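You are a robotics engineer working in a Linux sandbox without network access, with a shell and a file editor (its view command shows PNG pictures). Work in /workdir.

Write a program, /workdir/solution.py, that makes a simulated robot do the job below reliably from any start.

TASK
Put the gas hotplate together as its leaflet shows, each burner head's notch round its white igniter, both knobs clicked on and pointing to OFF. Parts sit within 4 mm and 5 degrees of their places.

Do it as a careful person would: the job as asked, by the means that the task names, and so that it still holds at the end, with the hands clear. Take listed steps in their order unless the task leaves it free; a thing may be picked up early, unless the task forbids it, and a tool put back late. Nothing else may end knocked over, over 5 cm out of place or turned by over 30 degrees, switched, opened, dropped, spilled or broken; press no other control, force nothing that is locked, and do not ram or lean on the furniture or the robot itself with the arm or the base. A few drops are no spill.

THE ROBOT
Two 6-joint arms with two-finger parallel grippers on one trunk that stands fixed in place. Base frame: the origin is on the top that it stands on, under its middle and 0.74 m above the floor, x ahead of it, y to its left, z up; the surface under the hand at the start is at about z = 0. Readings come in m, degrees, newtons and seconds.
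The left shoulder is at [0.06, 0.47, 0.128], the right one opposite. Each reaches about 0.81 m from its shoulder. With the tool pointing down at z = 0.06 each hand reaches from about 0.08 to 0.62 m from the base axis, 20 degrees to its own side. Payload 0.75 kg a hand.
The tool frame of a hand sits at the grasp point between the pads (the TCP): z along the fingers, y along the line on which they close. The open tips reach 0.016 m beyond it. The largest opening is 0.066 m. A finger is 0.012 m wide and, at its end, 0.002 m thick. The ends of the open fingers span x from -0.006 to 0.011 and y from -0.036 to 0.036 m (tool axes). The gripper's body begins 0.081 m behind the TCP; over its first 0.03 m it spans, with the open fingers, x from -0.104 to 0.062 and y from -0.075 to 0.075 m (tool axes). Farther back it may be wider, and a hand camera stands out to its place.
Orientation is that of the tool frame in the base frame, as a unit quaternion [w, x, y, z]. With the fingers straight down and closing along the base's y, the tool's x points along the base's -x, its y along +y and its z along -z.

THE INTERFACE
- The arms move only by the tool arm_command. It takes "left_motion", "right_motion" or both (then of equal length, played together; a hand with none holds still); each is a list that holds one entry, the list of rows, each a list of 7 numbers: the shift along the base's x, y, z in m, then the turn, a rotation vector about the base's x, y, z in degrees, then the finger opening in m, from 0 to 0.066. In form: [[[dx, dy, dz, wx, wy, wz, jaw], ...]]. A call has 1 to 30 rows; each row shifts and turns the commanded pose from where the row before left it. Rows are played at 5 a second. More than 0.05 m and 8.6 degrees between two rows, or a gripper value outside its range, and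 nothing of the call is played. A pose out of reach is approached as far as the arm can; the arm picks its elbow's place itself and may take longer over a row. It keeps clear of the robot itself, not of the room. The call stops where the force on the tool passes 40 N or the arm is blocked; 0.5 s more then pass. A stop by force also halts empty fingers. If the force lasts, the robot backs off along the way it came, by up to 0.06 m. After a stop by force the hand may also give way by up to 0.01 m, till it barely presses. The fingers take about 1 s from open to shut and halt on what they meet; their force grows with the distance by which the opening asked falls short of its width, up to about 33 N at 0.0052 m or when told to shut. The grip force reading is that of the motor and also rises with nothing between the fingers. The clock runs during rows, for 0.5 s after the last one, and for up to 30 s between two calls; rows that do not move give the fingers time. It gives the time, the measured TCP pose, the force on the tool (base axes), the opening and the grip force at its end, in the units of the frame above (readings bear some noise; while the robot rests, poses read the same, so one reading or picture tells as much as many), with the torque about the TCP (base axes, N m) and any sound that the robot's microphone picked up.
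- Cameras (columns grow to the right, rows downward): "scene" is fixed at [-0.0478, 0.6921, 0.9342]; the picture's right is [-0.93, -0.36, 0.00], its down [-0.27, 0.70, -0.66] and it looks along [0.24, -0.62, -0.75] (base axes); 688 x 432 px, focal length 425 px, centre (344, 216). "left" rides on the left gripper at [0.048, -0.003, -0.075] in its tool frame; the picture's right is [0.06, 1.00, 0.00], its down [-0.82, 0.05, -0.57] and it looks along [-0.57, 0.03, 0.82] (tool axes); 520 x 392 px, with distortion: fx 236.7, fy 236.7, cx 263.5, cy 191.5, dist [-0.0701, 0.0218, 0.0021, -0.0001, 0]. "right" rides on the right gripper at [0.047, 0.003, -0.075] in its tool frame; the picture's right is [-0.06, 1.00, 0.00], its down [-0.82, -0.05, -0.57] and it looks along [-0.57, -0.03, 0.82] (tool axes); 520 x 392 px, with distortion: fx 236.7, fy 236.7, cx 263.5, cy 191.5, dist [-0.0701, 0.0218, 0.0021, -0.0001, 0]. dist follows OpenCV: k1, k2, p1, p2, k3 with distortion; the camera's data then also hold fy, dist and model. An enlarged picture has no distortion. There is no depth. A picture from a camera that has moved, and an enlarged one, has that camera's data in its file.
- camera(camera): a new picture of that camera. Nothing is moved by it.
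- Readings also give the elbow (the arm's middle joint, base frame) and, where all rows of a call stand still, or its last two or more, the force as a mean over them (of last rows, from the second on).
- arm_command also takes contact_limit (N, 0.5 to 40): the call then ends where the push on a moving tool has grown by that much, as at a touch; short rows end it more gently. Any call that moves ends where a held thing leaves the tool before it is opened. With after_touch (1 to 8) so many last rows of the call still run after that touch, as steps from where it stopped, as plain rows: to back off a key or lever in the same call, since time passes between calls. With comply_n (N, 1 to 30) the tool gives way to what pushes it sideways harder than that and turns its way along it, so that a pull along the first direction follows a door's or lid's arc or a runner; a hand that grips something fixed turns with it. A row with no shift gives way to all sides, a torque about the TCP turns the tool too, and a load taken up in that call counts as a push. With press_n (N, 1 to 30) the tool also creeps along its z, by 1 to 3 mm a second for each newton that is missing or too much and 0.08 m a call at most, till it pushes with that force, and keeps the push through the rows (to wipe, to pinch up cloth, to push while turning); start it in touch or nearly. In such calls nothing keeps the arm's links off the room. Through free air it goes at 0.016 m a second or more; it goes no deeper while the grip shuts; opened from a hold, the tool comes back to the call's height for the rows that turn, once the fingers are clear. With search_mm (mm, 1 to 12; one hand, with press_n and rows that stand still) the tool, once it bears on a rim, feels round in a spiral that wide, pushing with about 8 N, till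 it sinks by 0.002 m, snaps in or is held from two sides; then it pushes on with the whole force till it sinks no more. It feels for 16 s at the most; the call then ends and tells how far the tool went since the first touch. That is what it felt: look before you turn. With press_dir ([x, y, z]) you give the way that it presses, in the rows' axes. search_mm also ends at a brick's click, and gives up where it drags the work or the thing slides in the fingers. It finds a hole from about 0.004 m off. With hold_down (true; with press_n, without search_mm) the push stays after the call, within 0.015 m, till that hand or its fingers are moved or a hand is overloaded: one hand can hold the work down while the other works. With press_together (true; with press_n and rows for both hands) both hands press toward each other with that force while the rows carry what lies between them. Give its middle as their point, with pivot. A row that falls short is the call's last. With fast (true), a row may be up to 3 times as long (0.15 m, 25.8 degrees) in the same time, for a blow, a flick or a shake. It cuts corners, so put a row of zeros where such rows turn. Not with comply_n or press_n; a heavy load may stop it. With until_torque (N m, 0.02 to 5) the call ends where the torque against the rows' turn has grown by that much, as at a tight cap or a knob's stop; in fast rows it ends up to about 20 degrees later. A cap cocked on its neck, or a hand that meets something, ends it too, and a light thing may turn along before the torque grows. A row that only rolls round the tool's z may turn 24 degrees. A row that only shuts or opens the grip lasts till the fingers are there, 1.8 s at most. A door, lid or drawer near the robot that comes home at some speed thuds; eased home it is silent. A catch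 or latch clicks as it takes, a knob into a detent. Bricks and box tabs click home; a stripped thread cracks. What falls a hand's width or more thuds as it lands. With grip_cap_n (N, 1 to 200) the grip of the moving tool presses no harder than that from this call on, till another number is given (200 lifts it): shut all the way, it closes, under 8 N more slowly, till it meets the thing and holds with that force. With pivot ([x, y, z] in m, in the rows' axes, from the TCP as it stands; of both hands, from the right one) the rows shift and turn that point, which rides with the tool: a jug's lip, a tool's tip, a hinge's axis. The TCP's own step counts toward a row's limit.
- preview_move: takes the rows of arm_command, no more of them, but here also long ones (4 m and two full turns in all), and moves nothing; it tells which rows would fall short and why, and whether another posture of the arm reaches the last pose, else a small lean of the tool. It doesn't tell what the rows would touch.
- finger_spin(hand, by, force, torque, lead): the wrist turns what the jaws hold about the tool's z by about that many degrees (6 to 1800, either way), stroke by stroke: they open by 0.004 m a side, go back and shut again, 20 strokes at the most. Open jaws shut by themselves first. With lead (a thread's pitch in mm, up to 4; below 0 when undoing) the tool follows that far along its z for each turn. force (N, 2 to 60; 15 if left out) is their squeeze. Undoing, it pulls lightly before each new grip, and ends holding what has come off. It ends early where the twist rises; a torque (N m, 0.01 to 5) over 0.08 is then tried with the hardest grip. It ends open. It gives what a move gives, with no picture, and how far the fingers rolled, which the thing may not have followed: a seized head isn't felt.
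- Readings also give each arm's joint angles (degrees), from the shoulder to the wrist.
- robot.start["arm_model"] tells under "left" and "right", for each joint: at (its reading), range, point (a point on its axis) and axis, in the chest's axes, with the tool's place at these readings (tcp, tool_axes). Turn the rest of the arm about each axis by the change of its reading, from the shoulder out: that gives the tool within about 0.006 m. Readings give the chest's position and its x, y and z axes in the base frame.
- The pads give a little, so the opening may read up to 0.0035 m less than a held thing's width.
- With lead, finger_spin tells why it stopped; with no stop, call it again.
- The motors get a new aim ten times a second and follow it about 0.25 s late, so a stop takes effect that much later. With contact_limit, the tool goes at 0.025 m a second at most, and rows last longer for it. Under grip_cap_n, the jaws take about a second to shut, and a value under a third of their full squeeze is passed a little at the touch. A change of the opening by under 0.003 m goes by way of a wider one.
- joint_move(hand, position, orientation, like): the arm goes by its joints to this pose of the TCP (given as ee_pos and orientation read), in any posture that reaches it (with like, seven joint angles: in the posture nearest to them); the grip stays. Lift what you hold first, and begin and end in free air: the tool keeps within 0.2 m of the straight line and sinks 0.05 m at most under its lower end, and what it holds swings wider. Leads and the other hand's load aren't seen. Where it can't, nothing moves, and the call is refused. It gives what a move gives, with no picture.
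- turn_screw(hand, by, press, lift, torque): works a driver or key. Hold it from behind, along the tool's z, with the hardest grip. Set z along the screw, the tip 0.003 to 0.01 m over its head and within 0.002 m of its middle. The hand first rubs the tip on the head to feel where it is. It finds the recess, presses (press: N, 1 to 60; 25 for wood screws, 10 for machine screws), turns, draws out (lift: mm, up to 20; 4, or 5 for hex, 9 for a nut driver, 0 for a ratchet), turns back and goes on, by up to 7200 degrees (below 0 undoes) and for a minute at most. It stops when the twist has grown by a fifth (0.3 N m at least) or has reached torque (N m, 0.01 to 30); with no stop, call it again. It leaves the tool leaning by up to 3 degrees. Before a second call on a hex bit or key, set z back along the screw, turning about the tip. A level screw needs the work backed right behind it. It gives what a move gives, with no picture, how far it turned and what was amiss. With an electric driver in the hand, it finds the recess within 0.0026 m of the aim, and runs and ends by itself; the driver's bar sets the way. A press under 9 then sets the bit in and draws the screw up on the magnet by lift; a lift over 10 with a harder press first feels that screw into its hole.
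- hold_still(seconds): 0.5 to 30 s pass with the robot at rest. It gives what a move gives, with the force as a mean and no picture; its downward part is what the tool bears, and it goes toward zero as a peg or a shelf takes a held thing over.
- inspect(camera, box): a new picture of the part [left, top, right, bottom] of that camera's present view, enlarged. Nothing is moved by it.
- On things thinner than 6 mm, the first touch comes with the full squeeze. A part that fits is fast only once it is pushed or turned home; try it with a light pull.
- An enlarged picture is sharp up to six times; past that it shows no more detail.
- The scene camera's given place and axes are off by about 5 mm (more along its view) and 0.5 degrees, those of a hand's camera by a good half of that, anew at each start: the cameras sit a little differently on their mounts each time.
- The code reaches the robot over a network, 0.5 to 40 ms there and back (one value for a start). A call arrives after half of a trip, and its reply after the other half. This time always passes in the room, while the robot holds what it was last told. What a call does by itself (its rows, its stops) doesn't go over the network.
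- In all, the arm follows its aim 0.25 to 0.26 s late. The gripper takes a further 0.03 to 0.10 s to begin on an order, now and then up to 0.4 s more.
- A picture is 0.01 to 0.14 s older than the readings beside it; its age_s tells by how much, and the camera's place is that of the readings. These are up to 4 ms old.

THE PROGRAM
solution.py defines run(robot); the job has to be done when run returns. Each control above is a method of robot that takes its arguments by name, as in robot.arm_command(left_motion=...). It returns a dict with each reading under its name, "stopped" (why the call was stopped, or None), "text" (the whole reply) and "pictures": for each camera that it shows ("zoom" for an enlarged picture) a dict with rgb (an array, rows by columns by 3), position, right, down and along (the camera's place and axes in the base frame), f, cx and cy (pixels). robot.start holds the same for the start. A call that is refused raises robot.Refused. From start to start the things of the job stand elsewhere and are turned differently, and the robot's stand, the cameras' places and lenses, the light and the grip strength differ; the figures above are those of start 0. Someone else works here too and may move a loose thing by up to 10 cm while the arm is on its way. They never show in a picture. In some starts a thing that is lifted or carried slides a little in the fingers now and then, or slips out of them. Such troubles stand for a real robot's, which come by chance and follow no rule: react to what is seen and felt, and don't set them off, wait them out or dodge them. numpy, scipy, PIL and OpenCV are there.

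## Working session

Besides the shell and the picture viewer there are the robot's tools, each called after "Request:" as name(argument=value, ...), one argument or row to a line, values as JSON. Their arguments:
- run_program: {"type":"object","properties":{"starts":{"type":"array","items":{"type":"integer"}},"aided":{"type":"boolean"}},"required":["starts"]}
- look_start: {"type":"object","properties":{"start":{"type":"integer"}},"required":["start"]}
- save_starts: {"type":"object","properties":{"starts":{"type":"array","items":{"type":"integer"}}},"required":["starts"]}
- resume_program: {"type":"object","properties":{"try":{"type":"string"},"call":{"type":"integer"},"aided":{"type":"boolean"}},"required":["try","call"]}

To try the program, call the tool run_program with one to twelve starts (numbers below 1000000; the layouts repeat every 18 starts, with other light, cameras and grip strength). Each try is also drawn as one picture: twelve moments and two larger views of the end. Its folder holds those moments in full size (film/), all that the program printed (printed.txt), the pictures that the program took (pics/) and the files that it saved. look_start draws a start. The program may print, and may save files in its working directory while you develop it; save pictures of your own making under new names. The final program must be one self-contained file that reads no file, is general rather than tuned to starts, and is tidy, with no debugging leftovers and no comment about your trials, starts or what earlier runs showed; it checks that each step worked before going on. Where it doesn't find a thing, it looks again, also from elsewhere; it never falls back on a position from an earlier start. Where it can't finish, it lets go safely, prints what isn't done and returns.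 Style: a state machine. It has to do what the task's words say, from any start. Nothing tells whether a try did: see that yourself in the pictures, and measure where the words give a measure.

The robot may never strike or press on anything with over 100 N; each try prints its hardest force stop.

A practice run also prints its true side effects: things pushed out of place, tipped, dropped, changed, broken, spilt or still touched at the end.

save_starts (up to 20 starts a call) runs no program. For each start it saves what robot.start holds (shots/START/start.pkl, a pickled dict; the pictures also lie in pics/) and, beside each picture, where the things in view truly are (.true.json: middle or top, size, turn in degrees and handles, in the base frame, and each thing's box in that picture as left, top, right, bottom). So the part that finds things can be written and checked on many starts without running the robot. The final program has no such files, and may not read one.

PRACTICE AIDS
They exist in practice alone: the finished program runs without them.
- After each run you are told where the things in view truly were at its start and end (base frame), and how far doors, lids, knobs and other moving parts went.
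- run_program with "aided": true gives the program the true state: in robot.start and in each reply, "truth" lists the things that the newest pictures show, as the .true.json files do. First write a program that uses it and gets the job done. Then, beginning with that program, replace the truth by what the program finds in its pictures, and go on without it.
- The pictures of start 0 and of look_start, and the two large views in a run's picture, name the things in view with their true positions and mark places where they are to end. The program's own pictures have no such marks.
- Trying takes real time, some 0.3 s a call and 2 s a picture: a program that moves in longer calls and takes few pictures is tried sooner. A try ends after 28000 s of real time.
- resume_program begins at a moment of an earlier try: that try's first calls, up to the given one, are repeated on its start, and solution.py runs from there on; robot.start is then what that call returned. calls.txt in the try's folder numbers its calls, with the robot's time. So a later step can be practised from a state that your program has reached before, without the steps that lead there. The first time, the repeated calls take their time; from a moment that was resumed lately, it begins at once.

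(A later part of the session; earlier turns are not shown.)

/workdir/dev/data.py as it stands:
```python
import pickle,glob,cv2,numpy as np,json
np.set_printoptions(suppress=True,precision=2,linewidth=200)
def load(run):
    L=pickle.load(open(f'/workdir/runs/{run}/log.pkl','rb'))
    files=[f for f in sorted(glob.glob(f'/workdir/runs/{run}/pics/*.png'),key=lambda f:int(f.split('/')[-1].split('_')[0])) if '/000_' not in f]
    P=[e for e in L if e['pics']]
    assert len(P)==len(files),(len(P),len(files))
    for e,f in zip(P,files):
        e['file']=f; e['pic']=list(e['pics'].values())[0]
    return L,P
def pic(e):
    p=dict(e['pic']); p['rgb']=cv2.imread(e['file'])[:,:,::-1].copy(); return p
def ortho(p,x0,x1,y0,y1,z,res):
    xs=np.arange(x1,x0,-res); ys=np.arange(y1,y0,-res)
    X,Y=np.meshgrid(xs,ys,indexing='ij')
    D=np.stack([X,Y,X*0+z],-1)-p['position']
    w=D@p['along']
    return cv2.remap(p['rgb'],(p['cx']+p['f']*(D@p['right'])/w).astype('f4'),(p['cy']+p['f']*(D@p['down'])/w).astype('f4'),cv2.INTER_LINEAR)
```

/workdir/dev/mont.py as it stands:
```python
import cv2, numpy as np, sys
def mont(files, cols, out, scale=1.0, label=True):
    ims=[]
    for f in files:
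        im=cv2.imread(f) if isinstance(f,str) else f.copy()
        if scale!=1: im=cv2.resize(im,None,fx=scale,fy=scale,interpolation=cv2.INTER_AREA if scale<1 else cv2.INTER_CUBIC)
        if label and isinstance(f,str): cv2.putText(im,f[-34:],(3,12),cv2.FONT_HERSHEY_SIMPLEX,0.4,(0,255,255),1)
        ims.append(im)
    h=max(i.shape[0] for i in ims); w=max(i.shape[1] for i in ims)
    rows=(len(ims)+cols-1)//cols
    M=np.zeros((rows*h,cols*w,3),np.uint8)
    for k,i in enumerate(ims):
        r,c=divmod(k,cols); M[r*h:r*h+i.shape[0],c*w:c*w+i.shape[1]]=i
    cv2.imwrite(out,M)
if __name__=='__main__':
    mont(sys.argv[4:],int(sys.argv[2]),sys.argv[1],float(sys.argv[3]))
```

View /workdir/pics/m1.png

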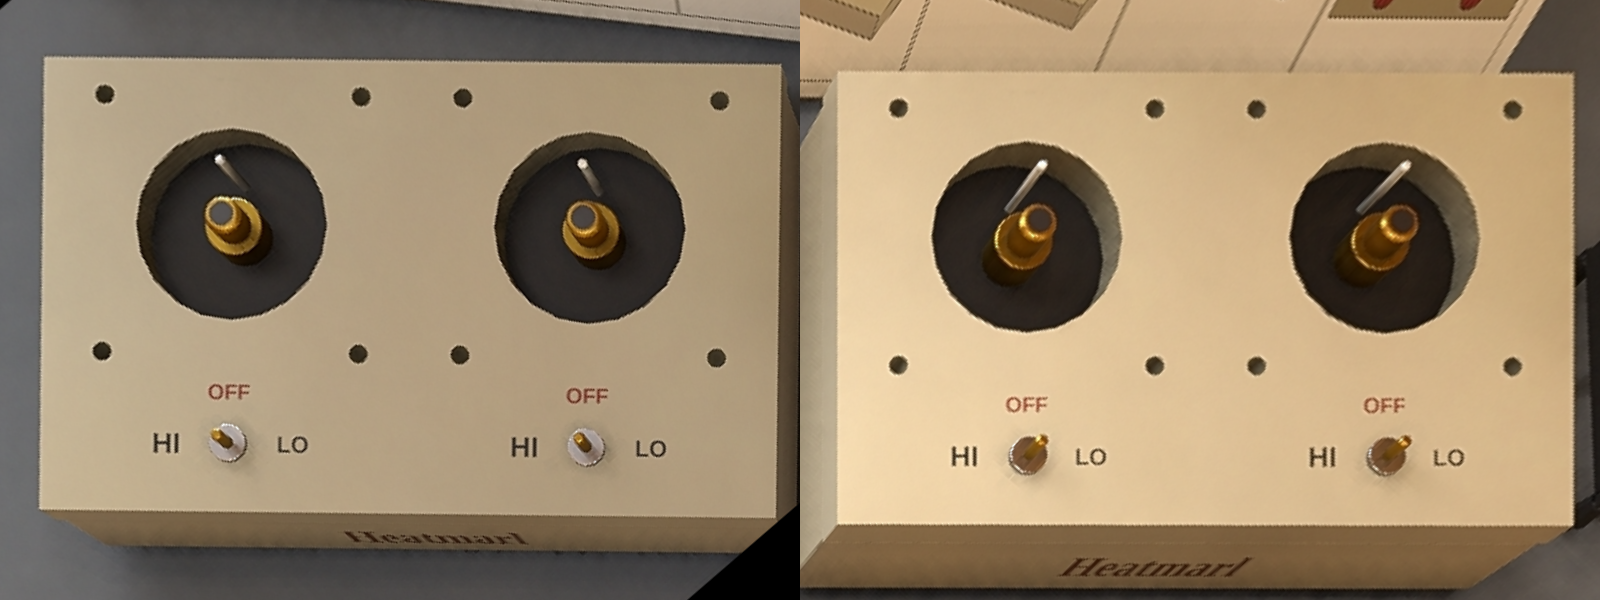

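```bash
mkdir -p /workdir/src; cd /workdir/src; cat > a_geom.py <<'E'
import cv2
import numpy as np
from scipy.spatial.transform import Rotation

inv = np.linalg.inv
norm = np.linalg.norm


# --------------------------------------------------------------------------
# Poses: 4 x 4 matrices, lengths in mm, angles in degrees
# --------------------------------------------------------------------------

def turn(x=0.0, y=0.0, z=0.0):
    """Rotation matrix of a rotation vector."""
    return Rotation.from_rotvec([x, y, z], degrees=True).as_matrix()


def turn_of(rot):
    """Rotation vector of a rotation matrix."""
    return Rotation.from_matrix(rot).as_rotvec(degrees=True)


def pose(at=(0, 0, 0), rot=None):
    out = np.eye(4)
    out[:3, 3] = at
    if rot is not None:
        out[:3, :3] = rot
    return out


def apply(frame, points):
    return np.asarray(points, float) @ frame[:3, :3].T + frame[:3, 3]


def moved(frame, step):
    """The frame shifted by step[:3] and turned about its origin by step[3:]."""
    return pose(frame[:3, 3] + step[:3], turn(*step[3:]) @ frame[:3, :3])


def between(start, end):
    """The step that moves start to end."""
    return np.r_[end[:3, 3] - start[:3, 3], turn_of(end[:3, :3] @ start[:3, :3].T)]


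def raised(frame, height):
    return pose((0, 0, height)) @ frame


def wrap(angle, period=360.0):
    return (angle + period / 2) % period - period / 2


def heading(vector):
    return np.degrees(np.arctan2(vector[1], vector[0]))


def yaw_of(frame):
    return heading(frame[:2, 0])


def tilt_of(frame):
    return np.degrees(np.arccos(np.clip(frame[2, 2], -1, 1)))


def unit(vectors):
    return vectors / (norm(vectors, axis=-1, keepdims=True) + 1e-12)


E
cat > b_shape.py <<'E'
# --------------------------------------------------------------------------
# Shapes: the edges to look for and the solid that hides some of them
# --------------------------------------------------------------------------

def line(start, end, count, fillet=0.0):
    """Edge samples, one a row: place, direction and radius of its rounding."""
    start, end = np.array(start, float), np.array(end, float)
    along = (np.arange(count)[:, None] + 0.5) / count
    return np.c_[start + along * (end - start), np.tile(unit(end - start), (count, 1)),
                 np.full(count, fillet)]


def circle(radius, z, count, at=(0, 0), fillet=0.0, gap=0.0):
    """Edge samples of a level circle that leaves out gap degrees either side of x."""
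    angle = np.radians(gap + (360 - 2 * gap) * (np.arange(count) + 0.5) / count)
    cos, sin, one = np.cos(angle), np.sin(angle), np.ones(count)
    return np.c_[at[0] + radius * cos, at[1] + radius * sin, z * one,
                 -sin, cos, 0 * one, fillet * one]


def polygon(corners, z, spacing, fillet=0.0):
    corners = np.c_[np.array(corners, float), np.full(len(corners), z)]
    return np.vstack([line(a, b, max(1, int(norm(b - a) / spacing)), fillet)
                      for a, b in zip(corners, np.roll(corners, -1, axis=0))])


def rectangle(x0, x1, y0, y1, z, spacing, fillet=0.0):
    return polygon([(x0, y0), (x1, y0), (x1, y1), (x0, y1)], z, spacing, fillet)


def column(radius, z0, z1, count, at=(0, 0)):
    """The two flanks of an upright cylinder."""
    return line((*at, z0), (*at, z1), count, radius)


def fourfold(edges):
    turns = [turn(z=90 * k).T for k in range(4)]
    return np.vstack([np.c_[edges[:, :3] @ rot, edges[:, 3:6] @ rot, edges[:, 6]]
                      for rot in turns])


def slab(*spans, fillet=0.0):
    """Signed distance to a rounded box, each span being (coordinate, low, high)."""
    out = [np.maximum(low - value, value - high) + fillet for value, low, high in spans]
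    deepest = np.maximum.reduce(out)
    if not fillet:
        return deepest
    return np.sqrt(sum(np.maximum(o, 0) ** 2 for o in out)) + np.minimum(deepest, 0) - fillet


def block(xs, ys, zs):
    return np.array([(x, y, z) for x in xs for y in ys for z in zs], float)


def drum(radius, z0, z1, at=(0, 0)):
    return np.vstack([circle(radius, z, 24, at)[:, :3] for z in (z0, z1)])


class Shape:
    """Edges, solid (signed distance of x, y, z) and convex pieces of one kind of thing."""

    RAY = np.r_[0, 0.5, np.arange(1, 12), np.arange(12, 46, 1.5)].astype(np.float32)

    def __init__(self, edges, solid, hulls):
        edges = np.vstack(edges)
        far_side = edges[edges[:, 6] > 0] * [1, 1, 1, 1, 1, 1, -1]
        self.edges = np.vstack([edges, far_side])
        self.solid = solid
        self.hulls = hulls

    def contour(self, eye):
        """Every edge sample, the rounded ones put where they are seen from the eye."""
        points, tangents = self.edges[:, :3], self.edges[:, 3:6]
        return points + self.edges[:, 6:] * unit(np.cross(tangents, eye - points)), tangents

    def shows(self, points, eye):
        start = points.T.astype(np.float32)[:, :, None]
        way = unit(eye - points).T.astype(np.float32)[:, :, None]
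        return self.solid(*(start + way * self.RAY)).min(axis=1) > -0.15


E
cat > d_view.py <<'E'
# --------------------------------------------------------------------------
# Pictures, and fitting shapes to them
# --------------------------------------------------------------------------

def camera_frame(picture):
    axes = np.array([picture["right"], picture["down"], picture["along"]], float).T
    return pose(1000 * np.array(picture["position"]), turn(*turn_of(axes)))


def toned(rgb):
    """Colours on a scale that gives dark things as much contrast as bright ones."""
    return 100 * np.log(rgb.astype(np.float32) + 30)


def edge_field(tone, blur=1.0, faint=1.0):
    """Sharp edges as doubled-angle direction vectors of length up to one."""
    detail = cv2.GaussianBlur(tone, (0, 0), blur) - 0.8 * cv2.GaussianBlur(tone, (0, 0), 3 * blur)
    gx = cv2.Sobel(detail, cv2.CV_32F, 1, 0, scale=1 / 8)
    gy = cv2.Sobel(detail, cv2.CV_32F, 0, 1, scale=1 / 8)
    xx, yy, xy = (gx * gx).mean(2), (gy * gy).mean(2), (gx * gy).mean(2)
    strongest = cv2.dilate(xx + yy, np.ones((3, 3), np.uint8))
    scale = np.sqrt((xx + yy) * strongest) + faint ** 2
    return np.dstack([(xx - yy) / scale, 2 * xy / scale])


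def match(field, pixels, normals):
    """For each shift (as a place in the field), how well the edges at pixels + shift agree."""
    pixels = np.round(pixels).astype(int)
    low = np.minimum(pixels.min(0), 0)
    high = np.maximum(pixels.max(0), 0)
    stencil = np.zeros((*(high - low + 1)[::-1], 2), np.float32)
    nx, ny = normals.T
    np.add.at(stencil, (pixels[:, 1] - low[1], pixels[:, 0] - low[0]),
              np.c_[nx * nx - ny * ny, 2 * nx * ny] / len(pixels))
    padded = cv2.copyMakeBorder(field, -low[1], high[1], -low[0], high[0], cv2.BORDER_CONSTANT)
    return cv2.matchTemplate(padded, stencil, cv2.TM_CCORR)


class View:
    """An undistorted picture, its camera's pose and a mask of what is in the way."""

    def __init__(self, picture, frame):
        self.rgb = np.ascontiguousarray(picture["rgb"], np.uint8)
        self.tone = toned(self.rgb)
        self.smooth = cv2.GaussianBlur(np.sqrt(self.rgb.astype(np.float32) + 20) * 20, (0, 0), 0.7)
        self.f = float(picture["f"])
        self.centre = np.array([picture["cx"], picture["cy"]]) - 0.5
        self.size = np.array(self.rgb.shape[1::-1])
        self.frame = frame
        self.hidden = np.zeros(self.rgb.shape[:2], np.uint8)

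    def local(self, points):
        return (np.asarray(points, float) - self.frame[:3, 3]) @ self.frame[:3, :3]

    def project(self, points):
        local = self.local(points)
        return self.centre + self.f * local[..., :2] / np.maximum(local[..., 2:], 1.0)

    def scale_at(self, point):
        """Pixels per mm."""
        return self.f / max(self.local(point)[2], 30.0)

    def on_level(self, pixels, z):
        """Where the rays through the pixels meet the level z."""
        pixels = np.atleast_2d(pixels)
        rays = np.c_[(pixels - self.centre) / self.f, np.ones(len(pixels))] @ self.frame[:3, :3].T
        return self.frame[:3, 3] + rays * (z - self.frame[2, 3]) / np.minimum(rays[:, 2:], -1e-3)

    def silhouette(self, hulls, frame):
        mask = np.zeros_like(self.hidden)
        for hull in hulls:
            points = apply(frame, hull)
            points = points[self.local(points)[:, 2] > 8]
            if len(points) > 2:
                pixels = np.round(self.project(points)).astype(np.int32)
                cv2.fillConvexPoly(mask, cv2.convexHull(pixels), 1)
        return mask

    def hide(self, hulls, frame, margin=2.0):
        """Masks what a thing covers, and margin mm round it."""
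        clear = cv2.distanceTransform(1 - self.silhouette(hulls, frame), cv2.DIST_L2, 3)
        self.hidden[clear < 2 + margin * self.scale_at(frame[:3, 3])] = 1

    def free(self, pixels):
        inside = np.all((pixels > 3) & (pixels < self.size - 4), axis=-1)
        spot = np.round(np.clip(pixels, 0, self.size - 1)).astype(int)
        return inside & (self.hidden[spot[..., 1], spot[..., 0]] == 0)

    def sample(self, image, pixels):
        return cv2.remap(image, pixels.astype(np.float32), None, cv2.INTER_LINEAR,
                         borderMode=cv2.BORDER_REPLICATE)

    def outline(self, shape, frame):
        """The edge samples that can be seen: their numbers, places, pixels and normals."""
        eye = apply(inv(frame), self.frame[:3, 3])
        points, tangents = shape.contour(eye)
        pixels = self.project(apply(frame, points))
        index = np.flatnonzero(self.free(pixels))
        index = index[shape.shows(points[index], eye)]
        points, pixels = points[index], pixels[index]
        along = unit(self.project(apply(frame, points + 0.1 * tangents[index])) - pixels)
        return index, points, pixels, along[:, ::-1] * [1, -1]

    def edges_across(self, pixels, normals, reach):
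        """Offsets along each normal at which an edge may lie, and how clear each is (0 to 1)."""
        steps = np.arange(-reach - 4, reach + 5)
        across = pixels[:, None] + steps[:, None] * normals[:, None]
        along = (normals[:, ::-1] * [1, -1])[:, None]
        strips = [self.sample(self.smooth, across + k * along) for k in (-1.5, 0, 1.5)]
        profile = sum(strips) / 3
        slope = norm(profile[:, 2:] - profile[:, :-2], axis=2) / 2
        skew = norm(strips[2] - strips[0], axis=2)[:, 4:-4] / 3
        before, here, after = slope[:, 2:-4], slope[:, 3:-3], slope[:, 4:-2]
        rise = here - np.minimum(slope[:, :-6], slope[:, 6:])
        peak = (here >= before) & (here > after) & (skew < 0.5 * here + 0.5) & (rise > 0.4 * here)
        offset = steps[4:-4] + 0.5 * (after - before) / np.maximum(2 * here - before - after, 1e-3)
        clarity = np.clip((rise - 0.8) / 2.5, 0, 1) * peak * self.free(across[:, 4:-4])
        return np.where(peak, offset, 0), clarity

    def slide(self, shape, frame, reach):
        """The frame shifted across the view by up to reach mm to where the edges agree best."""
        _, points, pixels, normals = self.outline(shape, frame)
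        if len(points) < 12:
            return frame, 0.0
        scale = self.scale_at(apply(frame, points.mean(0)))
        shrink = min(1.0, 1.2 / scale)
        size = tuple(np.round(self.size * shrink).astype(int))
        field = edge_field(cv2.resize(self.tone, size, interpolation=cv2.INTER_AREA))
        field[cv2.resize(self.hidden, size, interpolation=cv2.INTER_NEAREST) > 0] = 0
        middle = np.round(pixels.mean(0) * shrink)
        score = match(field, (pixels + 0.5) * shrink - 0.5 - middle, normals)
        score = cv2.GaussianBlur(score, (0, 0), 0.8)
        rows, cols = np.indices(score.shape)
        score[np.hypot(cols - middle[0], rows - middle[1]) > reach * scale * shrink] = -1
        _, best, _, spot = cv2.minMaxLoc(score)
        shift = self.frame[:3, :2] @ (spot - middle) / (scale * shrink)
        return pose(shift) @ frame, best


class Fit:
    """The pose at which a shape lies on the edges in some views.

    guess and spread (standard deviations of its shift and turn) hold what the
    edges leave open; slack is how far (mm) an edge may be from its start.
    """

    def __init__(self, views, shape, guess, spread, slack=2.0, start=None):
        self.frame = guess if start is None else start
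        self.support, self.count, self.info = 0.0, 0, np.zeros((6, 6))
        prior = np.diag(1 / np.square(np.array(spread, float)))
        for stage in (1.0, 0.6, 0.35, 0.2, 0.0, 0.0):
            found = [self._search(view, shape, slack * stage) for view in views]
            found = [edges for edges in found if edges]
            if not found:
                self.support, self.count = 0.0, 0
                return
            for _ in range(4):
                rows, miss, weight, hit = map(np.concatenate, zip(*map(self._equations, found)))
                self.info = rows.T @ (rows * weight[:, None])
                pull = rows.T @ (weight * miss) - prior @ between(guess, self.frame)
                self.frame = moved(self.frame, np.linalg.solve(self.info + prior, pull))
            self.support, self.count = float(hit.mean()), len(hit)

    def _search(self, view, shape, slack):
        _, points, pixels, normals = view.outline(shape, self.frame)
        if len(points) < 12:
            return None
        scale = view.scale_at(apply(self.frame, points.mean(0)))
        width = max(slack * scale, 0.15 * scale, 0.8)
        offset, clarity = view.edges_across(pixels, normals, int(2.5 * width) + 2)
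        return view, points, pixels, normals, offset, clarity, width

    def _equations(self, found):
        view, points, pixels, normals, offset, clarity, width = found
        places = apply(self.frame, points)
        now = view.project(places)
        apart = offset - np.sum((now - pixels) * normals, axis=1, keepdims=True)
        likely = clarity * np.exp(-0.5 * (apart / width) ** 2)
        total = likely.sum(1)
        inward = -np.sum(normals * (now - view.centre), axis=1) / view.f
        slope = np.c_[normals, inward] @ view.frame[:3, :3].T * view.f / view.local(places)[:, 2:]
        rows = np.c_[slope, np.radians(np.cross(places - self.frame[:3, 3], slope))]
        miss = (likely * apart).sum(1) / (total + 1e-9)
        return rows, miss, total / (total + 0.15) / width ** 2, likely.max(1) > 0.25


E
cd ../dev; cat > core.py <<'E'
import glob
for _f in sorted(glob.glob('/workdir/src/[a-z]_*.py')): exec(compile(open(_f).read(),_f,'exec'))
from data import *
def draw(view,items,scale=2):
    im=cv2.resize(view.rgb[:,:,::-1],None,fx=scale,fy=scale,interpolation=cv2.INTER_CUBIC)
    m=cv2.resize(view.hidden,im.shape[1::-1],interpolation=cv2.INTER_NEAREST)
    cv2.drawContours(im,cv2.findContours(m,cv2.RETR_LIST,cv2.CHAIN_APPROX_NONE)[0],-1,(255,128,0),1)
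    for shape,frame in items:
        _,P,px,n=view.outline(shape,frame)
        if len(P)==0: continue
        off,cl=view.edges_across(px,n,4)
        w=max(.8,.15*view.scale_at(frame[:3,3]))
        ok=(cl*np.exp(-.5*(off/w)**2)).max(1)>.25
        for p,o in zip(px,ok): cv2.circle(im,tuple(np.round(((p+.5)*scale-.5)*8).astype(int)),8 if scale>1.2 else 5,(0,255,0) if o else (255,0,255),-1,cv2.LINE_AA,3)
    return im
def bundle(build,dims,obs,fixed=(),iters=8,w0=3,sd=2.0):
    """obs: list of [view, frame]"""
    keys=[k for k in dims if k not in fixed]; d0=dict(dims)
    for it in range(iters):
        sh=build(dims); shs=[build({**dims,k:dims[k]+1e-4}) for k in keys]
        K=len(keys); A=np.eye(K)/sd**2; b=np.array([d0[k]-dims[k] for k in keys])/sd**2; back=[]; sup=[]
        for o in obs:
            v,F=o; idx,P,px,n=v.outline(sh,F)
            width=max(.8,w0*0.7**it)
            off,cl=v.edges_across(px,n,int(2.5*width)+2)
            f=Fit.__new__(Fit); f.frame=F
            rows,miss,w,hit=f._equations((v,P,px,n,off,cl,width)); sup.append(hit.mean())
            eye=apply(inv(F),v.frame[:3,3])
            D=np.array([np.sum(((s.contour(eye)[0][idx]-P)@F[:3,:3].T)*rows[:,:3],1)/1e-4 for s in shs]).T
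            U=rows.T@(rows*w[:,None])+np.eye(6)*.01; W=rows.T@(D*w[:,None]); g=rows.T@(w*miss)
            Ui=inv(U); A+=D.T@(D*w[:,None])-W.T@Ui@W; b+=D.T@(w*miss)-W.T@Ui@g; back.append((Ui,W,g))
        x=np.linalg.solve(A,b)
        for k,dx in zip(keys,x): dims[k]+=dx
        for o,(Ui,W,g) in zip(obs,back): o[1]=moved(o[1],Ui@(g-W@x))
    s=np.sqrt(np.diag(inv(A)))
    print(' '.join(f'{k}={dims[k]:.2f}({e:.2f})' for k,e in zip(keys,s)),'support',np.round(sup,2) if len(sup)<12 else np.mean(sup))
    return build(dims)
from mont import mont
E
cat > t2.py <<'E'
from core import *
def pan(d):
    def solid(x,y,z):
        r=np.hypot(x,y)
        return np.minimum.reduce([slab((r,d['ri'],58),(z,d['zb'],d['h'])),slab((r,d['rf'],58),(z,d['zb'],d['zf'])),slab((r,d['rh'],d['rf']+1),(z,0,d['t'])),slab((r,d['rf'],d['rf']+2),(z,0,d['zf']))])
    return Shape([circle(58,d['h'],90),circle(d['ri'],d['h'],90),circle(58,d['zb'],60),circle(d['ri'],d['zf'],40),circle(d['rf'],d['zf2'],60),circle(d['rb'],d['t'],40),circle(d['rh'],d['t'],60),circle(d['rh'],d['z0'],30)],solid,[])
def head(d):
    def solid(x,y,z):
        r=np.hypot(x,y)
        fl=np.maximum(slab((r,d['rb'],30),(z,d['z0'],d['zf'])),np.minimum(x*np.tan(np.radians(d['a']))-abs(y),r-d['rc']))
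        return np.minimum.reduce([fl,slab((r,d['rr'],d['rc']),(z,1,20)),slab((r,d['rb'],d['rc']),(z,1,d['zr']))])
    a=np.radians(d['a']);a2=np.radians(d['a2']);E=[]
    for s in(1,-1):
        o=np.array([30*np.cos(a),s*30*np.sin(a)]); i=np.array([20*np.cos(a2),s*20*np.sin(a2)])
        E+=[line((*i,d['zf']),(*o,d['zf']),10),line((*o,d['z0']),(*o,d['zf']),4)]
    return Shape(E+[circle(30,d['zf'],80,gap=10),circle(30,d['z0'],50,gap=10),circle(d['rc'],20,60),circle(d['rr'],20,60),circle(d['rb'],d['zr'],40),circle(d['rr'],d['zr'],30),circle(d['rc'],d['zf'],30),column(30,0,d['zf'],3),column(d['rc'],d['zf'],20,4)],solid,[])
def cap(d):
    f=d['f']
    def solid(x,y,z):
        r=np.hypot(x,y)
        return np.minimum.reduce([slab((r,-30,22.5),(z,d['zb'],15),fillet=f),slab((r,-30,22.5),(z,d['zb'],11)),slab((r,-30,d['rp']),(z,0,10))])
    return Shape([circle(22.5-f,15-f,80,fillet=f),circle(22.5,d['zb'],80),column(22.5,d['zb'],15-f,4),circle(d['rp'],0,40)],solid,[])
def knob(d):
    f=d['f'];L=d['L']-f;W=d['W']-f
    def solid(x,y,z):
        return np.minimum(slab((np.hypot(x,y),-30,19),(z,0,d['zs'])),slab((x,-d['L'],d['L']),(y,-d['W'],d['W']),(z,5,d['h']),fillet=f))
    return Shape([circle(19,0,70),circle(19,d['zs'],70),column(19,0,d['zs'],8),rectangle(-L,L,-W,W,d['h']-f,1.77,f)]+[column(f,d['zs']+1,d['h']-f,5,(a*L,b*W)) for a in(1,-1) for b in(1,-1)]+[polygon([(d['t1'],0),(d['t0'],d['tw']),(d['t0'],-d['tw'])],d['h']+.2,1.03)],solid,[])
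def grate(d):
    o,i,z0,z1,w=d['o'],d['i'],d['z0'],d['z1'],d['w']
    def solid(x,y,z):
        a=np.maximum(abs(x),abs(y)); b=np.minimum(abs(x),abs(y)); r=np.hypot(a-63,b-63)
        return np.minimum.reduce([slab((a,i,o),(z,z0,z1)),slab((a,d['f0'],d['f1']),(b,-w,w),(z,d['fz'],d['h'])),slab((r,-9,6.5),(z,d['l0'],d['l1'])),slab((r,-9,d['rp']),(z,0,20))])
    E=[line((o,-58,z),(o,58,z),20) for z in(z0,z1)]+[line((i,-55,z),(i,55,z),20) for z in(z0,z1)]
    E+=[rectangle(d['f0'],d['f1'],-w,w,d['h'],3.3)]+[line((d['f0'],s*w,d['fz']),(58,s*w,d['fz2']),8) for s in(1,-1)]
    E+=[column(6.5,d['l0'],d['l1'],5,(63,63)),circle(6.5,d['l0'],16,(63,63)),column(d['rp'],0,d['l0'],3,(63,63)),circle(d['rp'],0,10,(63,63))]
    return Shape([fourfold(np.vstack(E))],solid,[])
if __name__=='__main__':
  L,P=load('004_start13')
  T=json.load(open('../shots/13/pics/000_scene.true.json'))['things']
  jobs=[(pan,dict(h=20,ri=55.5,zb=11,zf=13,zf2=13,rf=42,rb=39,rh=32,t=2,z0=0),['h'],[(0,0),(1,0),(2,4),(14,0),(15,4)]),
  (head,dict(rb=9.5,z0=0,zf=8,a=8.7,a2=8.7,rc=19.5,rr=15.5,zr=13),[],[(3,5),(4,5),(7,5),(16,1),(17,5)]),
  (cap,dict(f=1.5,zb=6,rp=14),[],[(5,2),(6,2),(18,2),(19,6)]),
  (knob,dict(f=2,L=18,W=5.5,zs=14,h=27,t0=1,t1=16,tw=3.5),[],[(10,8),(11,8),(12,8),(13,9)]),
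  (grate,dict(o=67,i=59,z0=24,z1=34,w=2.5,f0=27,f1=66,fz=34,fz2=30,h=42,l0=6,l1=24,rp=3.5),['h'],[(8,3),(9,3),(20,3),(21,7)])]
  ims=[]
  for build,dims,fx,lst in jobs:
    sh=build(dims); obs=[]
    for k,t in lst:
        p=pic(P[k]); v=View(p,camera_frame(p)); best=None
        for dy in ([0,90,180,270] if build in(head,knob) else [0]):
          for dz in(-10,0,10):
            F=pose([T[t]['centre'][0]*1000,T[t]['centre'][1]*1000,0]+v.frame[:3,2]*dz,turn(z=T[t]['yaw']+dy))
            F2,s=v.slide(sh,F,30)
            f=Fit([v],sh,F2,[10,10,10]+[4 if k<14 else .5]*3,2.5)
            if best is None or f.support>best[0].support: best=(f,dy)
        print(build.__name__,k,best[1],round(best[0].support,2),end='; ')
        obs.append([v,best[0].frame])
    print()
    sh=bundle(build,dims,obs,fx,14,6)
    ims+=[draw(v,[(sh,F)],1)[:392,:520] for v,F in obs[:4]]
  mont(ims,4,'../pics/m1.png')
E
python3 t2.py
```

```text
pan 0 0 0.8; pan 1 0 0.77; pan 2 0 0.84; pan 14 0 0.81; pan 15 0 0.83; 
ri=55.35(0.02) zb=11.03(0.06) zf=13.40(0.10) zf2=12.94(0.05) rf=43.38(0.03) rb=38.93(0.04) rh=31.88(0.02) t=1.96(0.04) z0=1.96(0.06) support [0.94 0.91 0.9  0.92 0.9 ]
head 3 90 0.96; head 4 90 0.89; head 7 90 0.73; head 16 90 0.86; head 17 270 0.77; 
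rb=9.56(0.02) z0=-0.67(0.06) zf=8.71(0.03) a=8.99(0.10) a2=9.16(0.18) rc=19.61(0.01) rr=15.52(0.01) zr=12.92(0.04) support [0.96 0.89 0.88 0.87 0.84]
cap 5 0 0.72; cap 6 0 0.74; cap 18 0 0.84; cap 19 0 0.83; 
f=0.00(0.01) zb=7.09(0.04) rp=11.78(0.11) support [0.68 0.82 0.7  0.9 ]
knob 10 90 0.84; knob 11 90 0.69; knob 12 90 0.6; knob 13 90 0.6; 
f=2.12(0.08) L=17.93(0.03) W=4.68(0.03) zs=12.32(0.04) h=26.86(0.05) t0=0.96(0.05) t1=16.47(0.20) tw=3.68(0.04) support [0.84 0.92 0.55 0.96]
grate 8 0 0.74; grate 9 0 0.54; grate 20 0 0.49; grate 21 0 0.68; 
o=66.50(0.05) i=59.99(0.04) z0=19.96(0.11) z1=29.95(0.09) w=2.87(0.02) f0=27.17(0.12) f1=63.76(0.26) fz=37.13(0.24) fz2=30.61(0.24) l0=8.01(0.17) l1=24.00(2.00) rp=2.84(0.12) support [0.92 0.8  0.75 0.92]
```

View /workdir/pics/m1.png

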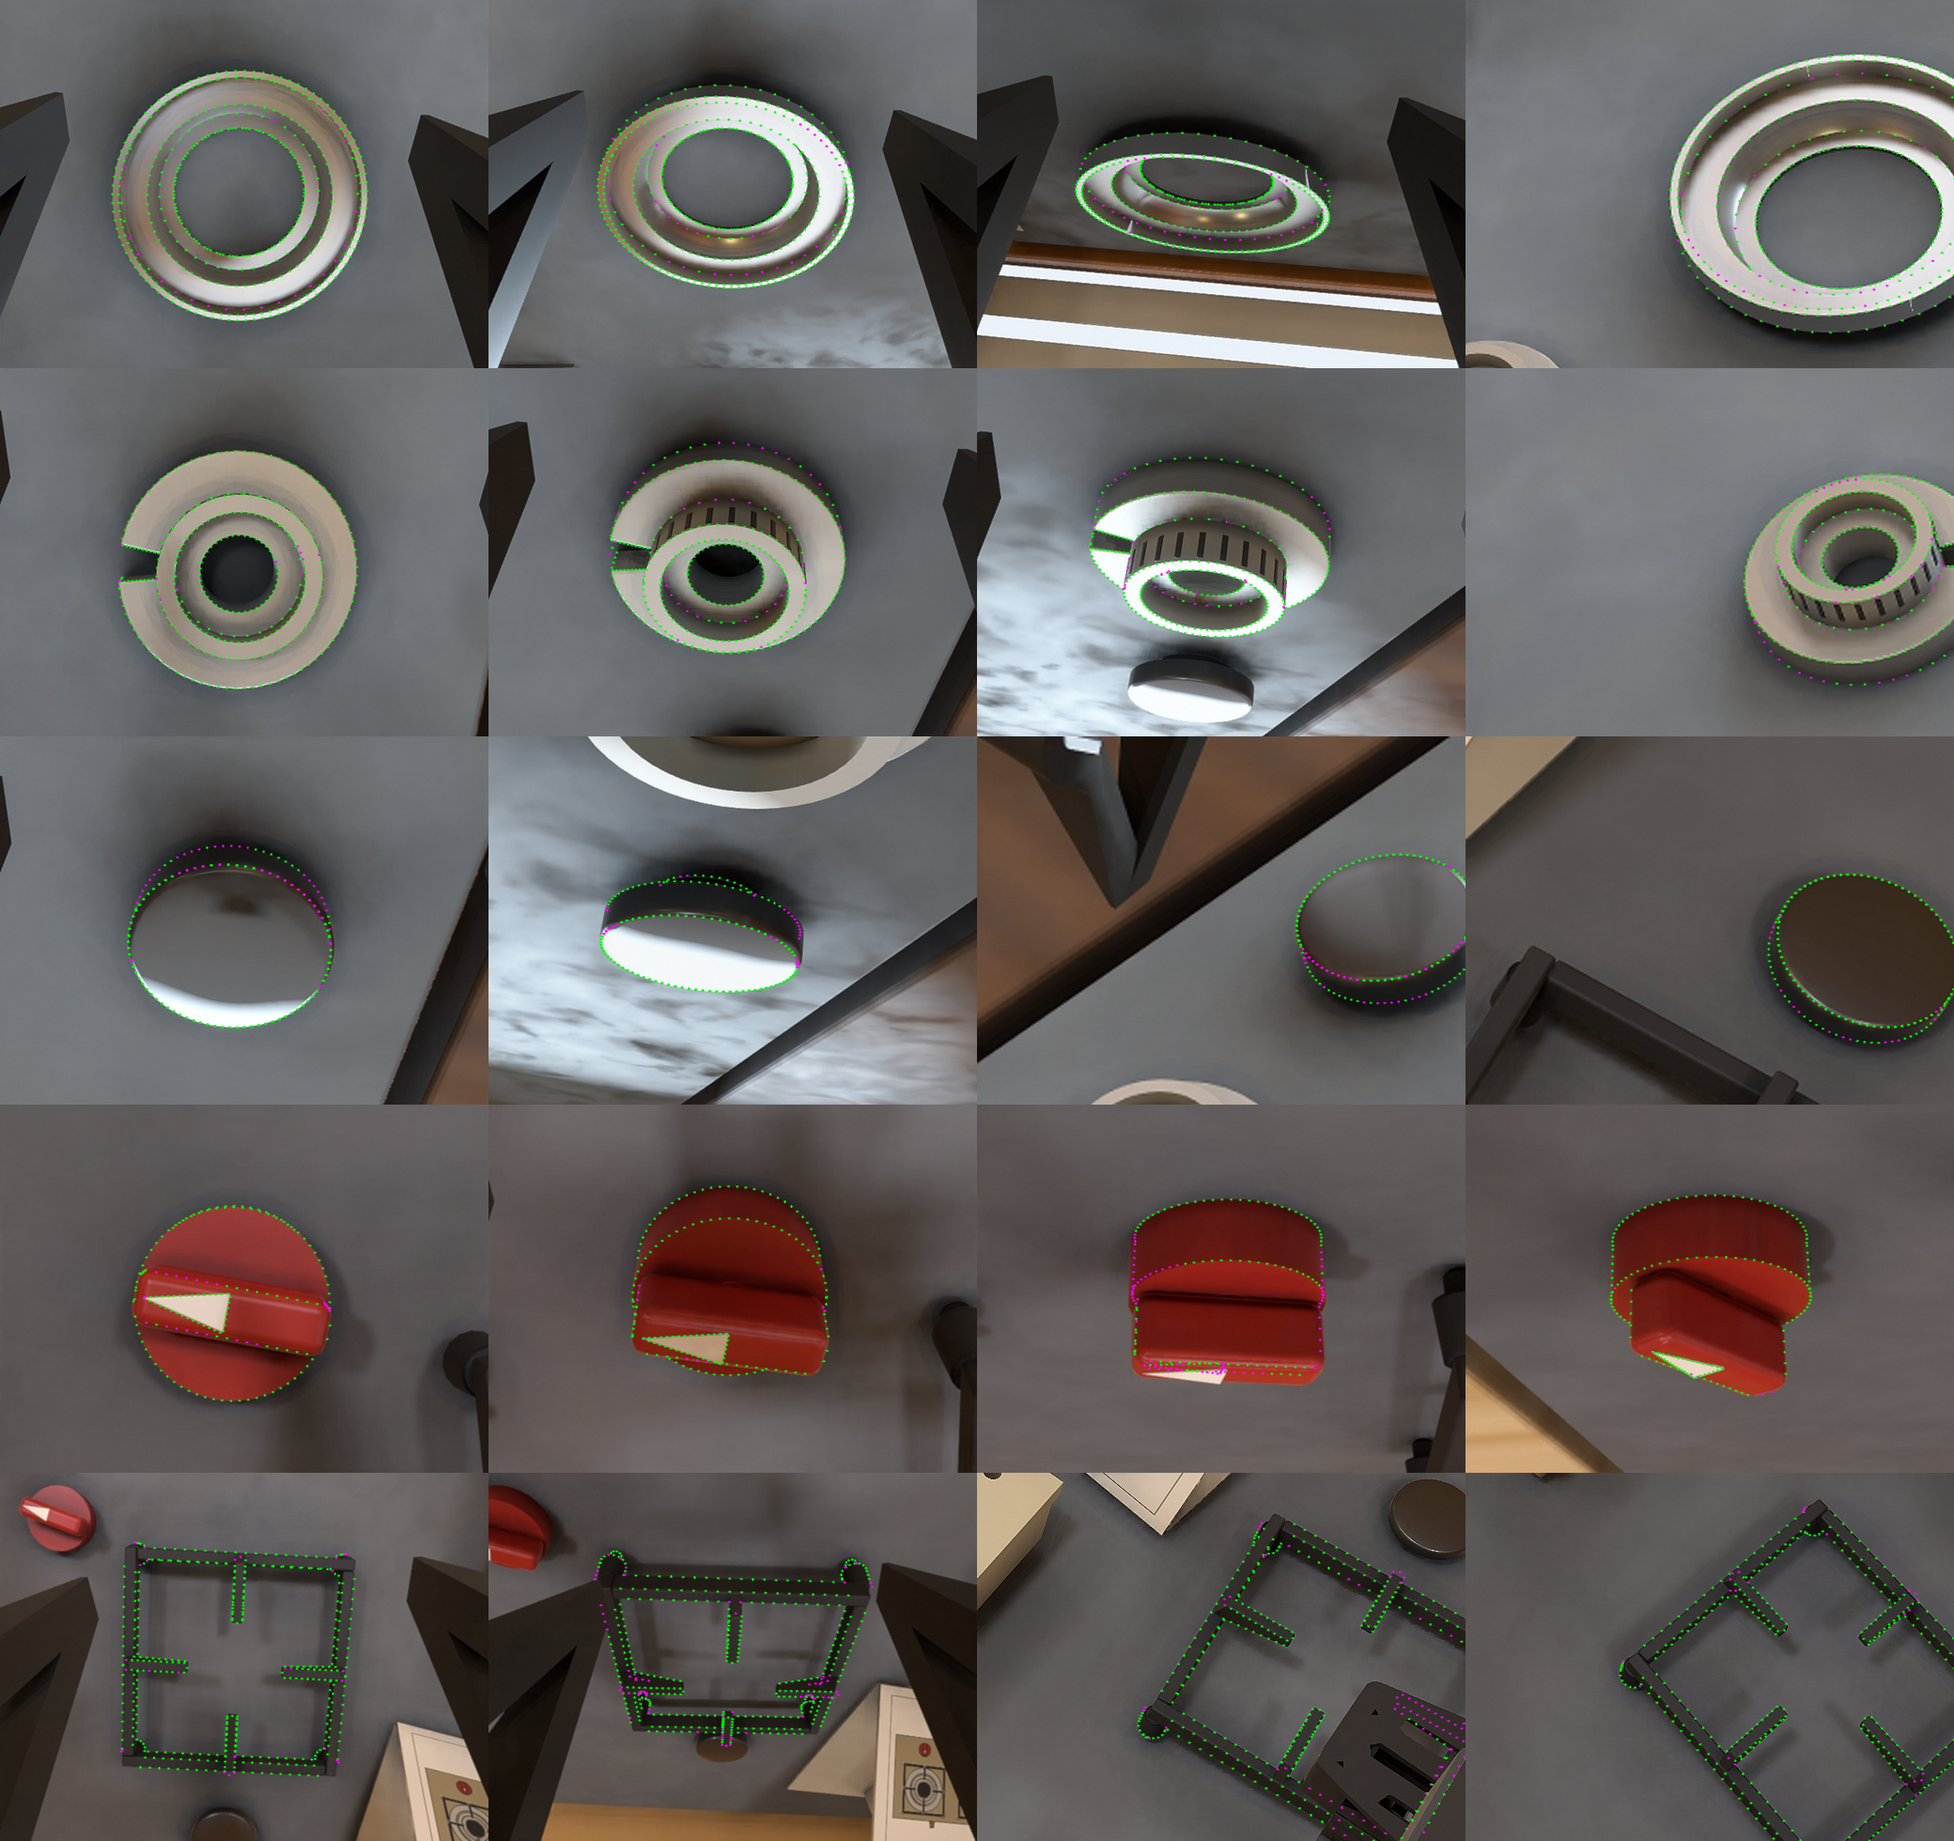

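```bash
cd /workdir/dev; cat > t3.py <<'E'
from core import *
def plate(d):
    B=d['B'];E=[rectangle(d['x0'],d['x1'],-d['W'],d['W'],0,6.13)]
    def solid(x,y,z):
        y=abs(y); r=np.hypot(x,y-B); s=np.hypot(x-d['sx'],y-d['sy'])
        return np.minimum.reduce([np.maximum(slab((x,d['x0'],d['x1']),(y,-999,d['W']),(z,-60,0)),-slab((r,-99,d['rw']),(z,d['zw'],50))),slab((r,-9,d['r1']),(z,-30,d['z1'])),slab((r,-9,d['r2']),(z,-30,d['z2']),fillet=2),slab((s,-9,d['rs']),(z,-9,d['zs']),fillet=1),slab((s,-9,d['rq']),(z,-9,d['zq']))])
    for s in(1,-1):
        c=(0,s*B); k=(d['sx'],s*d['sy']); g=(d['ix'],s*B+d['iy'])
        E+=[circle(d['rh'],0,14,(a*63,s*B+b*63)) for a in(1,-1) for b in(1,-1)]
        E+=[circle(d['rw'],0,70,c),circle(d['rw'],d['zw'],30,c),circle(d['r1'],d['z1'],24,c),column(d['r1'],d['zw'],d['z1'],4,c),column(d['r2'],d['z1'],d['z2']-2,4,c),circle(d['r2']-2,d['z2']-2,20,c,2),circle(d['r3'],d['z3'],14,c)]
        E+=[circle(d['rq'],d['zq'],24,k),column(d['rs'],d['zq'],d['zs']-1,6,k),circle(d['rs']-1,d['zs']-1,12,k,1),column(d['ri'],d['zw'],d['zi']-1,10,g),circle(d['ri']-1,d['zi']-1,8,g,1)]
    return Shape(E,solid,[])
dims=dict(B=88,x0=-142,x1=81,W=181,sx=-108,sy=88,rw=46.5,zw=-15,r1=13.5,z1=0,r2=8.5,z2=12,r3=5.5,z3=12,rs=3.2,zs=14,rq=9,zq=2,ix=25,iy=0,ri=2,zi=14,rh=4.5)
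if __name__=='__main__':
  sh=plate(dims); obs=[]; meta=[]
  for run in['005_start13','005_start2','004_start13']:
    L,P=load(run)
    for e in P:
        if not(e['tag'] or '').startswith(('hp','well')): continue
        p=pic(e); v=View(p,camera_frame(p)); best=None
        if e['tag']!='hp':
            h=e['args']['camera']; T=pose(e['pose'][h][0]*1000,e['pose'][h][1])
            v.hide([np.vstack([block((-6,6),(s*33,s*36),(16,)),block((-30,20),(s*33,s*60),(-50,))]) for s in(1,-1)],T,3)
        for dy in([0] if e['tag']=='hp' else[-4,0,4]):
            F=pose([382,-15,62],turn(z=dy))
            F2,s=v.slide(sh,F,35)
            f=Fit([v],sh,F2,[15,15,15,5,5,5],5)
            if best is None or f.support>best.support: best=f
        print(f'{best.support:.2f}',end=' ')
        if best.support>.5 and best.count>150: obs.append([v,best.frame]); meta.append((run,e))
  print(len(obs))
  sh=bundle(plate,dims,obs,[],10,3)
  out=[]
  for (run,e),(v,F) in zip(meta,obs):
      f=Fit([v],sh,F,[50]*6,.5); out.append((run,e,v.frame,f.frame,f.info,f.support,f.count))
  pickle.dump(out,open('hp.pkl','wb'))
  for o in out:
      if o[1]['tag']=='hp': print(o[0],between(np.eye(4),o[3]),round(o[5],2))
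  mont([draw(obs[i][0],[(sh,obs[i][1])],1) for i in(7,30,-2)],3,'../pics/m1.png')
E
time python3 t3.py; python3 - <<'E'
from core import *
L,P=load('005_start13')
F=[e['file'] for e in P if e['tag'] in('fing_right',)]; T=[e['file'] for e in P if e['tag'] in('tip_right',)]
a=cv2.imread('../pics/m1.png')
mont([F[0],F[2],F[5],T[0],T[2],T[4]],3,'../pics/m2.png',label=False)
cv2.imwrite('../pics/m1.png',np.vstack([a,cv2.imread('../pics/m2.png')]))
E
```

```text
0.88 0.84 0.75 0.80 0.74 0.90 0.89 0.93 0.93 0.88 0.87 0.89 0.89 0.78 0.83 0.86 0.88 0.84 0.82 0.89 0.95 0.87 0.85 0.89 0.83 0.84 0.85 0.83 0.84 0.87 0.91 0.88 0.87 0.83 0.87 0.92 0.85 0.84 0.84 0.89 0.84 0.92 0.86 0.89 0.82 0.80 0.90 0.82 0.86 0.85 0.77 0.72 0.75 0.70 0.90 0.88 0.91 0.91 0.90 0.87 0.87 0.88 0.84 0.82 0.85 0.91 0.83 0.78 0.90 0.94 0.87 0.85 0.88 0.81 0.84 0.87 0.79 0.80 0.86 0.84 0.85 0.86 0.83 0.87 0.91 0.80 0.83 0.84 0.88 0.84 0.90 0.86 0.85 0.82 0.77 0.87 0.77 0.84 0.78 0.58 0.73 101
B=88.00(0.02) x0=-141.23(0.03) x1=81.13(0.03) W=181.20(0.03) sx=-108.10(0.02) sy=87.99(0.03) rw=46.24(0.01) zw=-13.24(0.04) r1=14.07(0.01) z1=-2.30(0.03) r2=8.68(0.02) z2=10.79(0.04) r3=5.76(0.02) z3=11.39(0.04) rs=2.73(0.01) zs=12.98(0.07) rq=8.71(0.01) zq=2.13(0.05) ix=24.99(0.02) iy=0.14(0.02) ri=2.28(0.01) zi=14.08(0.05) rh=4.14(0.01) support 0.8815034095101256
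005_start13 [378.26 -27.6   67.19  -0.17  -0.18  -0.73] 0.92
005_start13 [378.05 -27.94  67.59  -0.23  -0.25  -0.76] 0.89
005_start13 [378.51 -27.34  66.1    0.03   0.13  -0.74] 0.81
005_start13 [378.43 -27.37  66.52  -0.12  -0.36  -0.8 ] 0.89
005_start13 [378.99 -26.63  64.65  -0.02  -0.11  -0.76] 0.78
005_start2 [368.35  -6.29  65.3    0.22   0.08  -0.  ] 0.92
005_start2 [368.73  -6.6   64.85   0.18   0.02  -0.02] 0.89
005_start2 [368.33  -6.04  65.33   0.15   0.17  -0.11] 0.9
005_start2 [368.95  -6.71  64.58   0.2   -0.    -0.02] 0.89
005_start2 [368.51  -6.39  64.96   0.19   0.16  -0.02] 0.9
real	0m26.468s
user	0m25.895s
sys	0m0.748s
```

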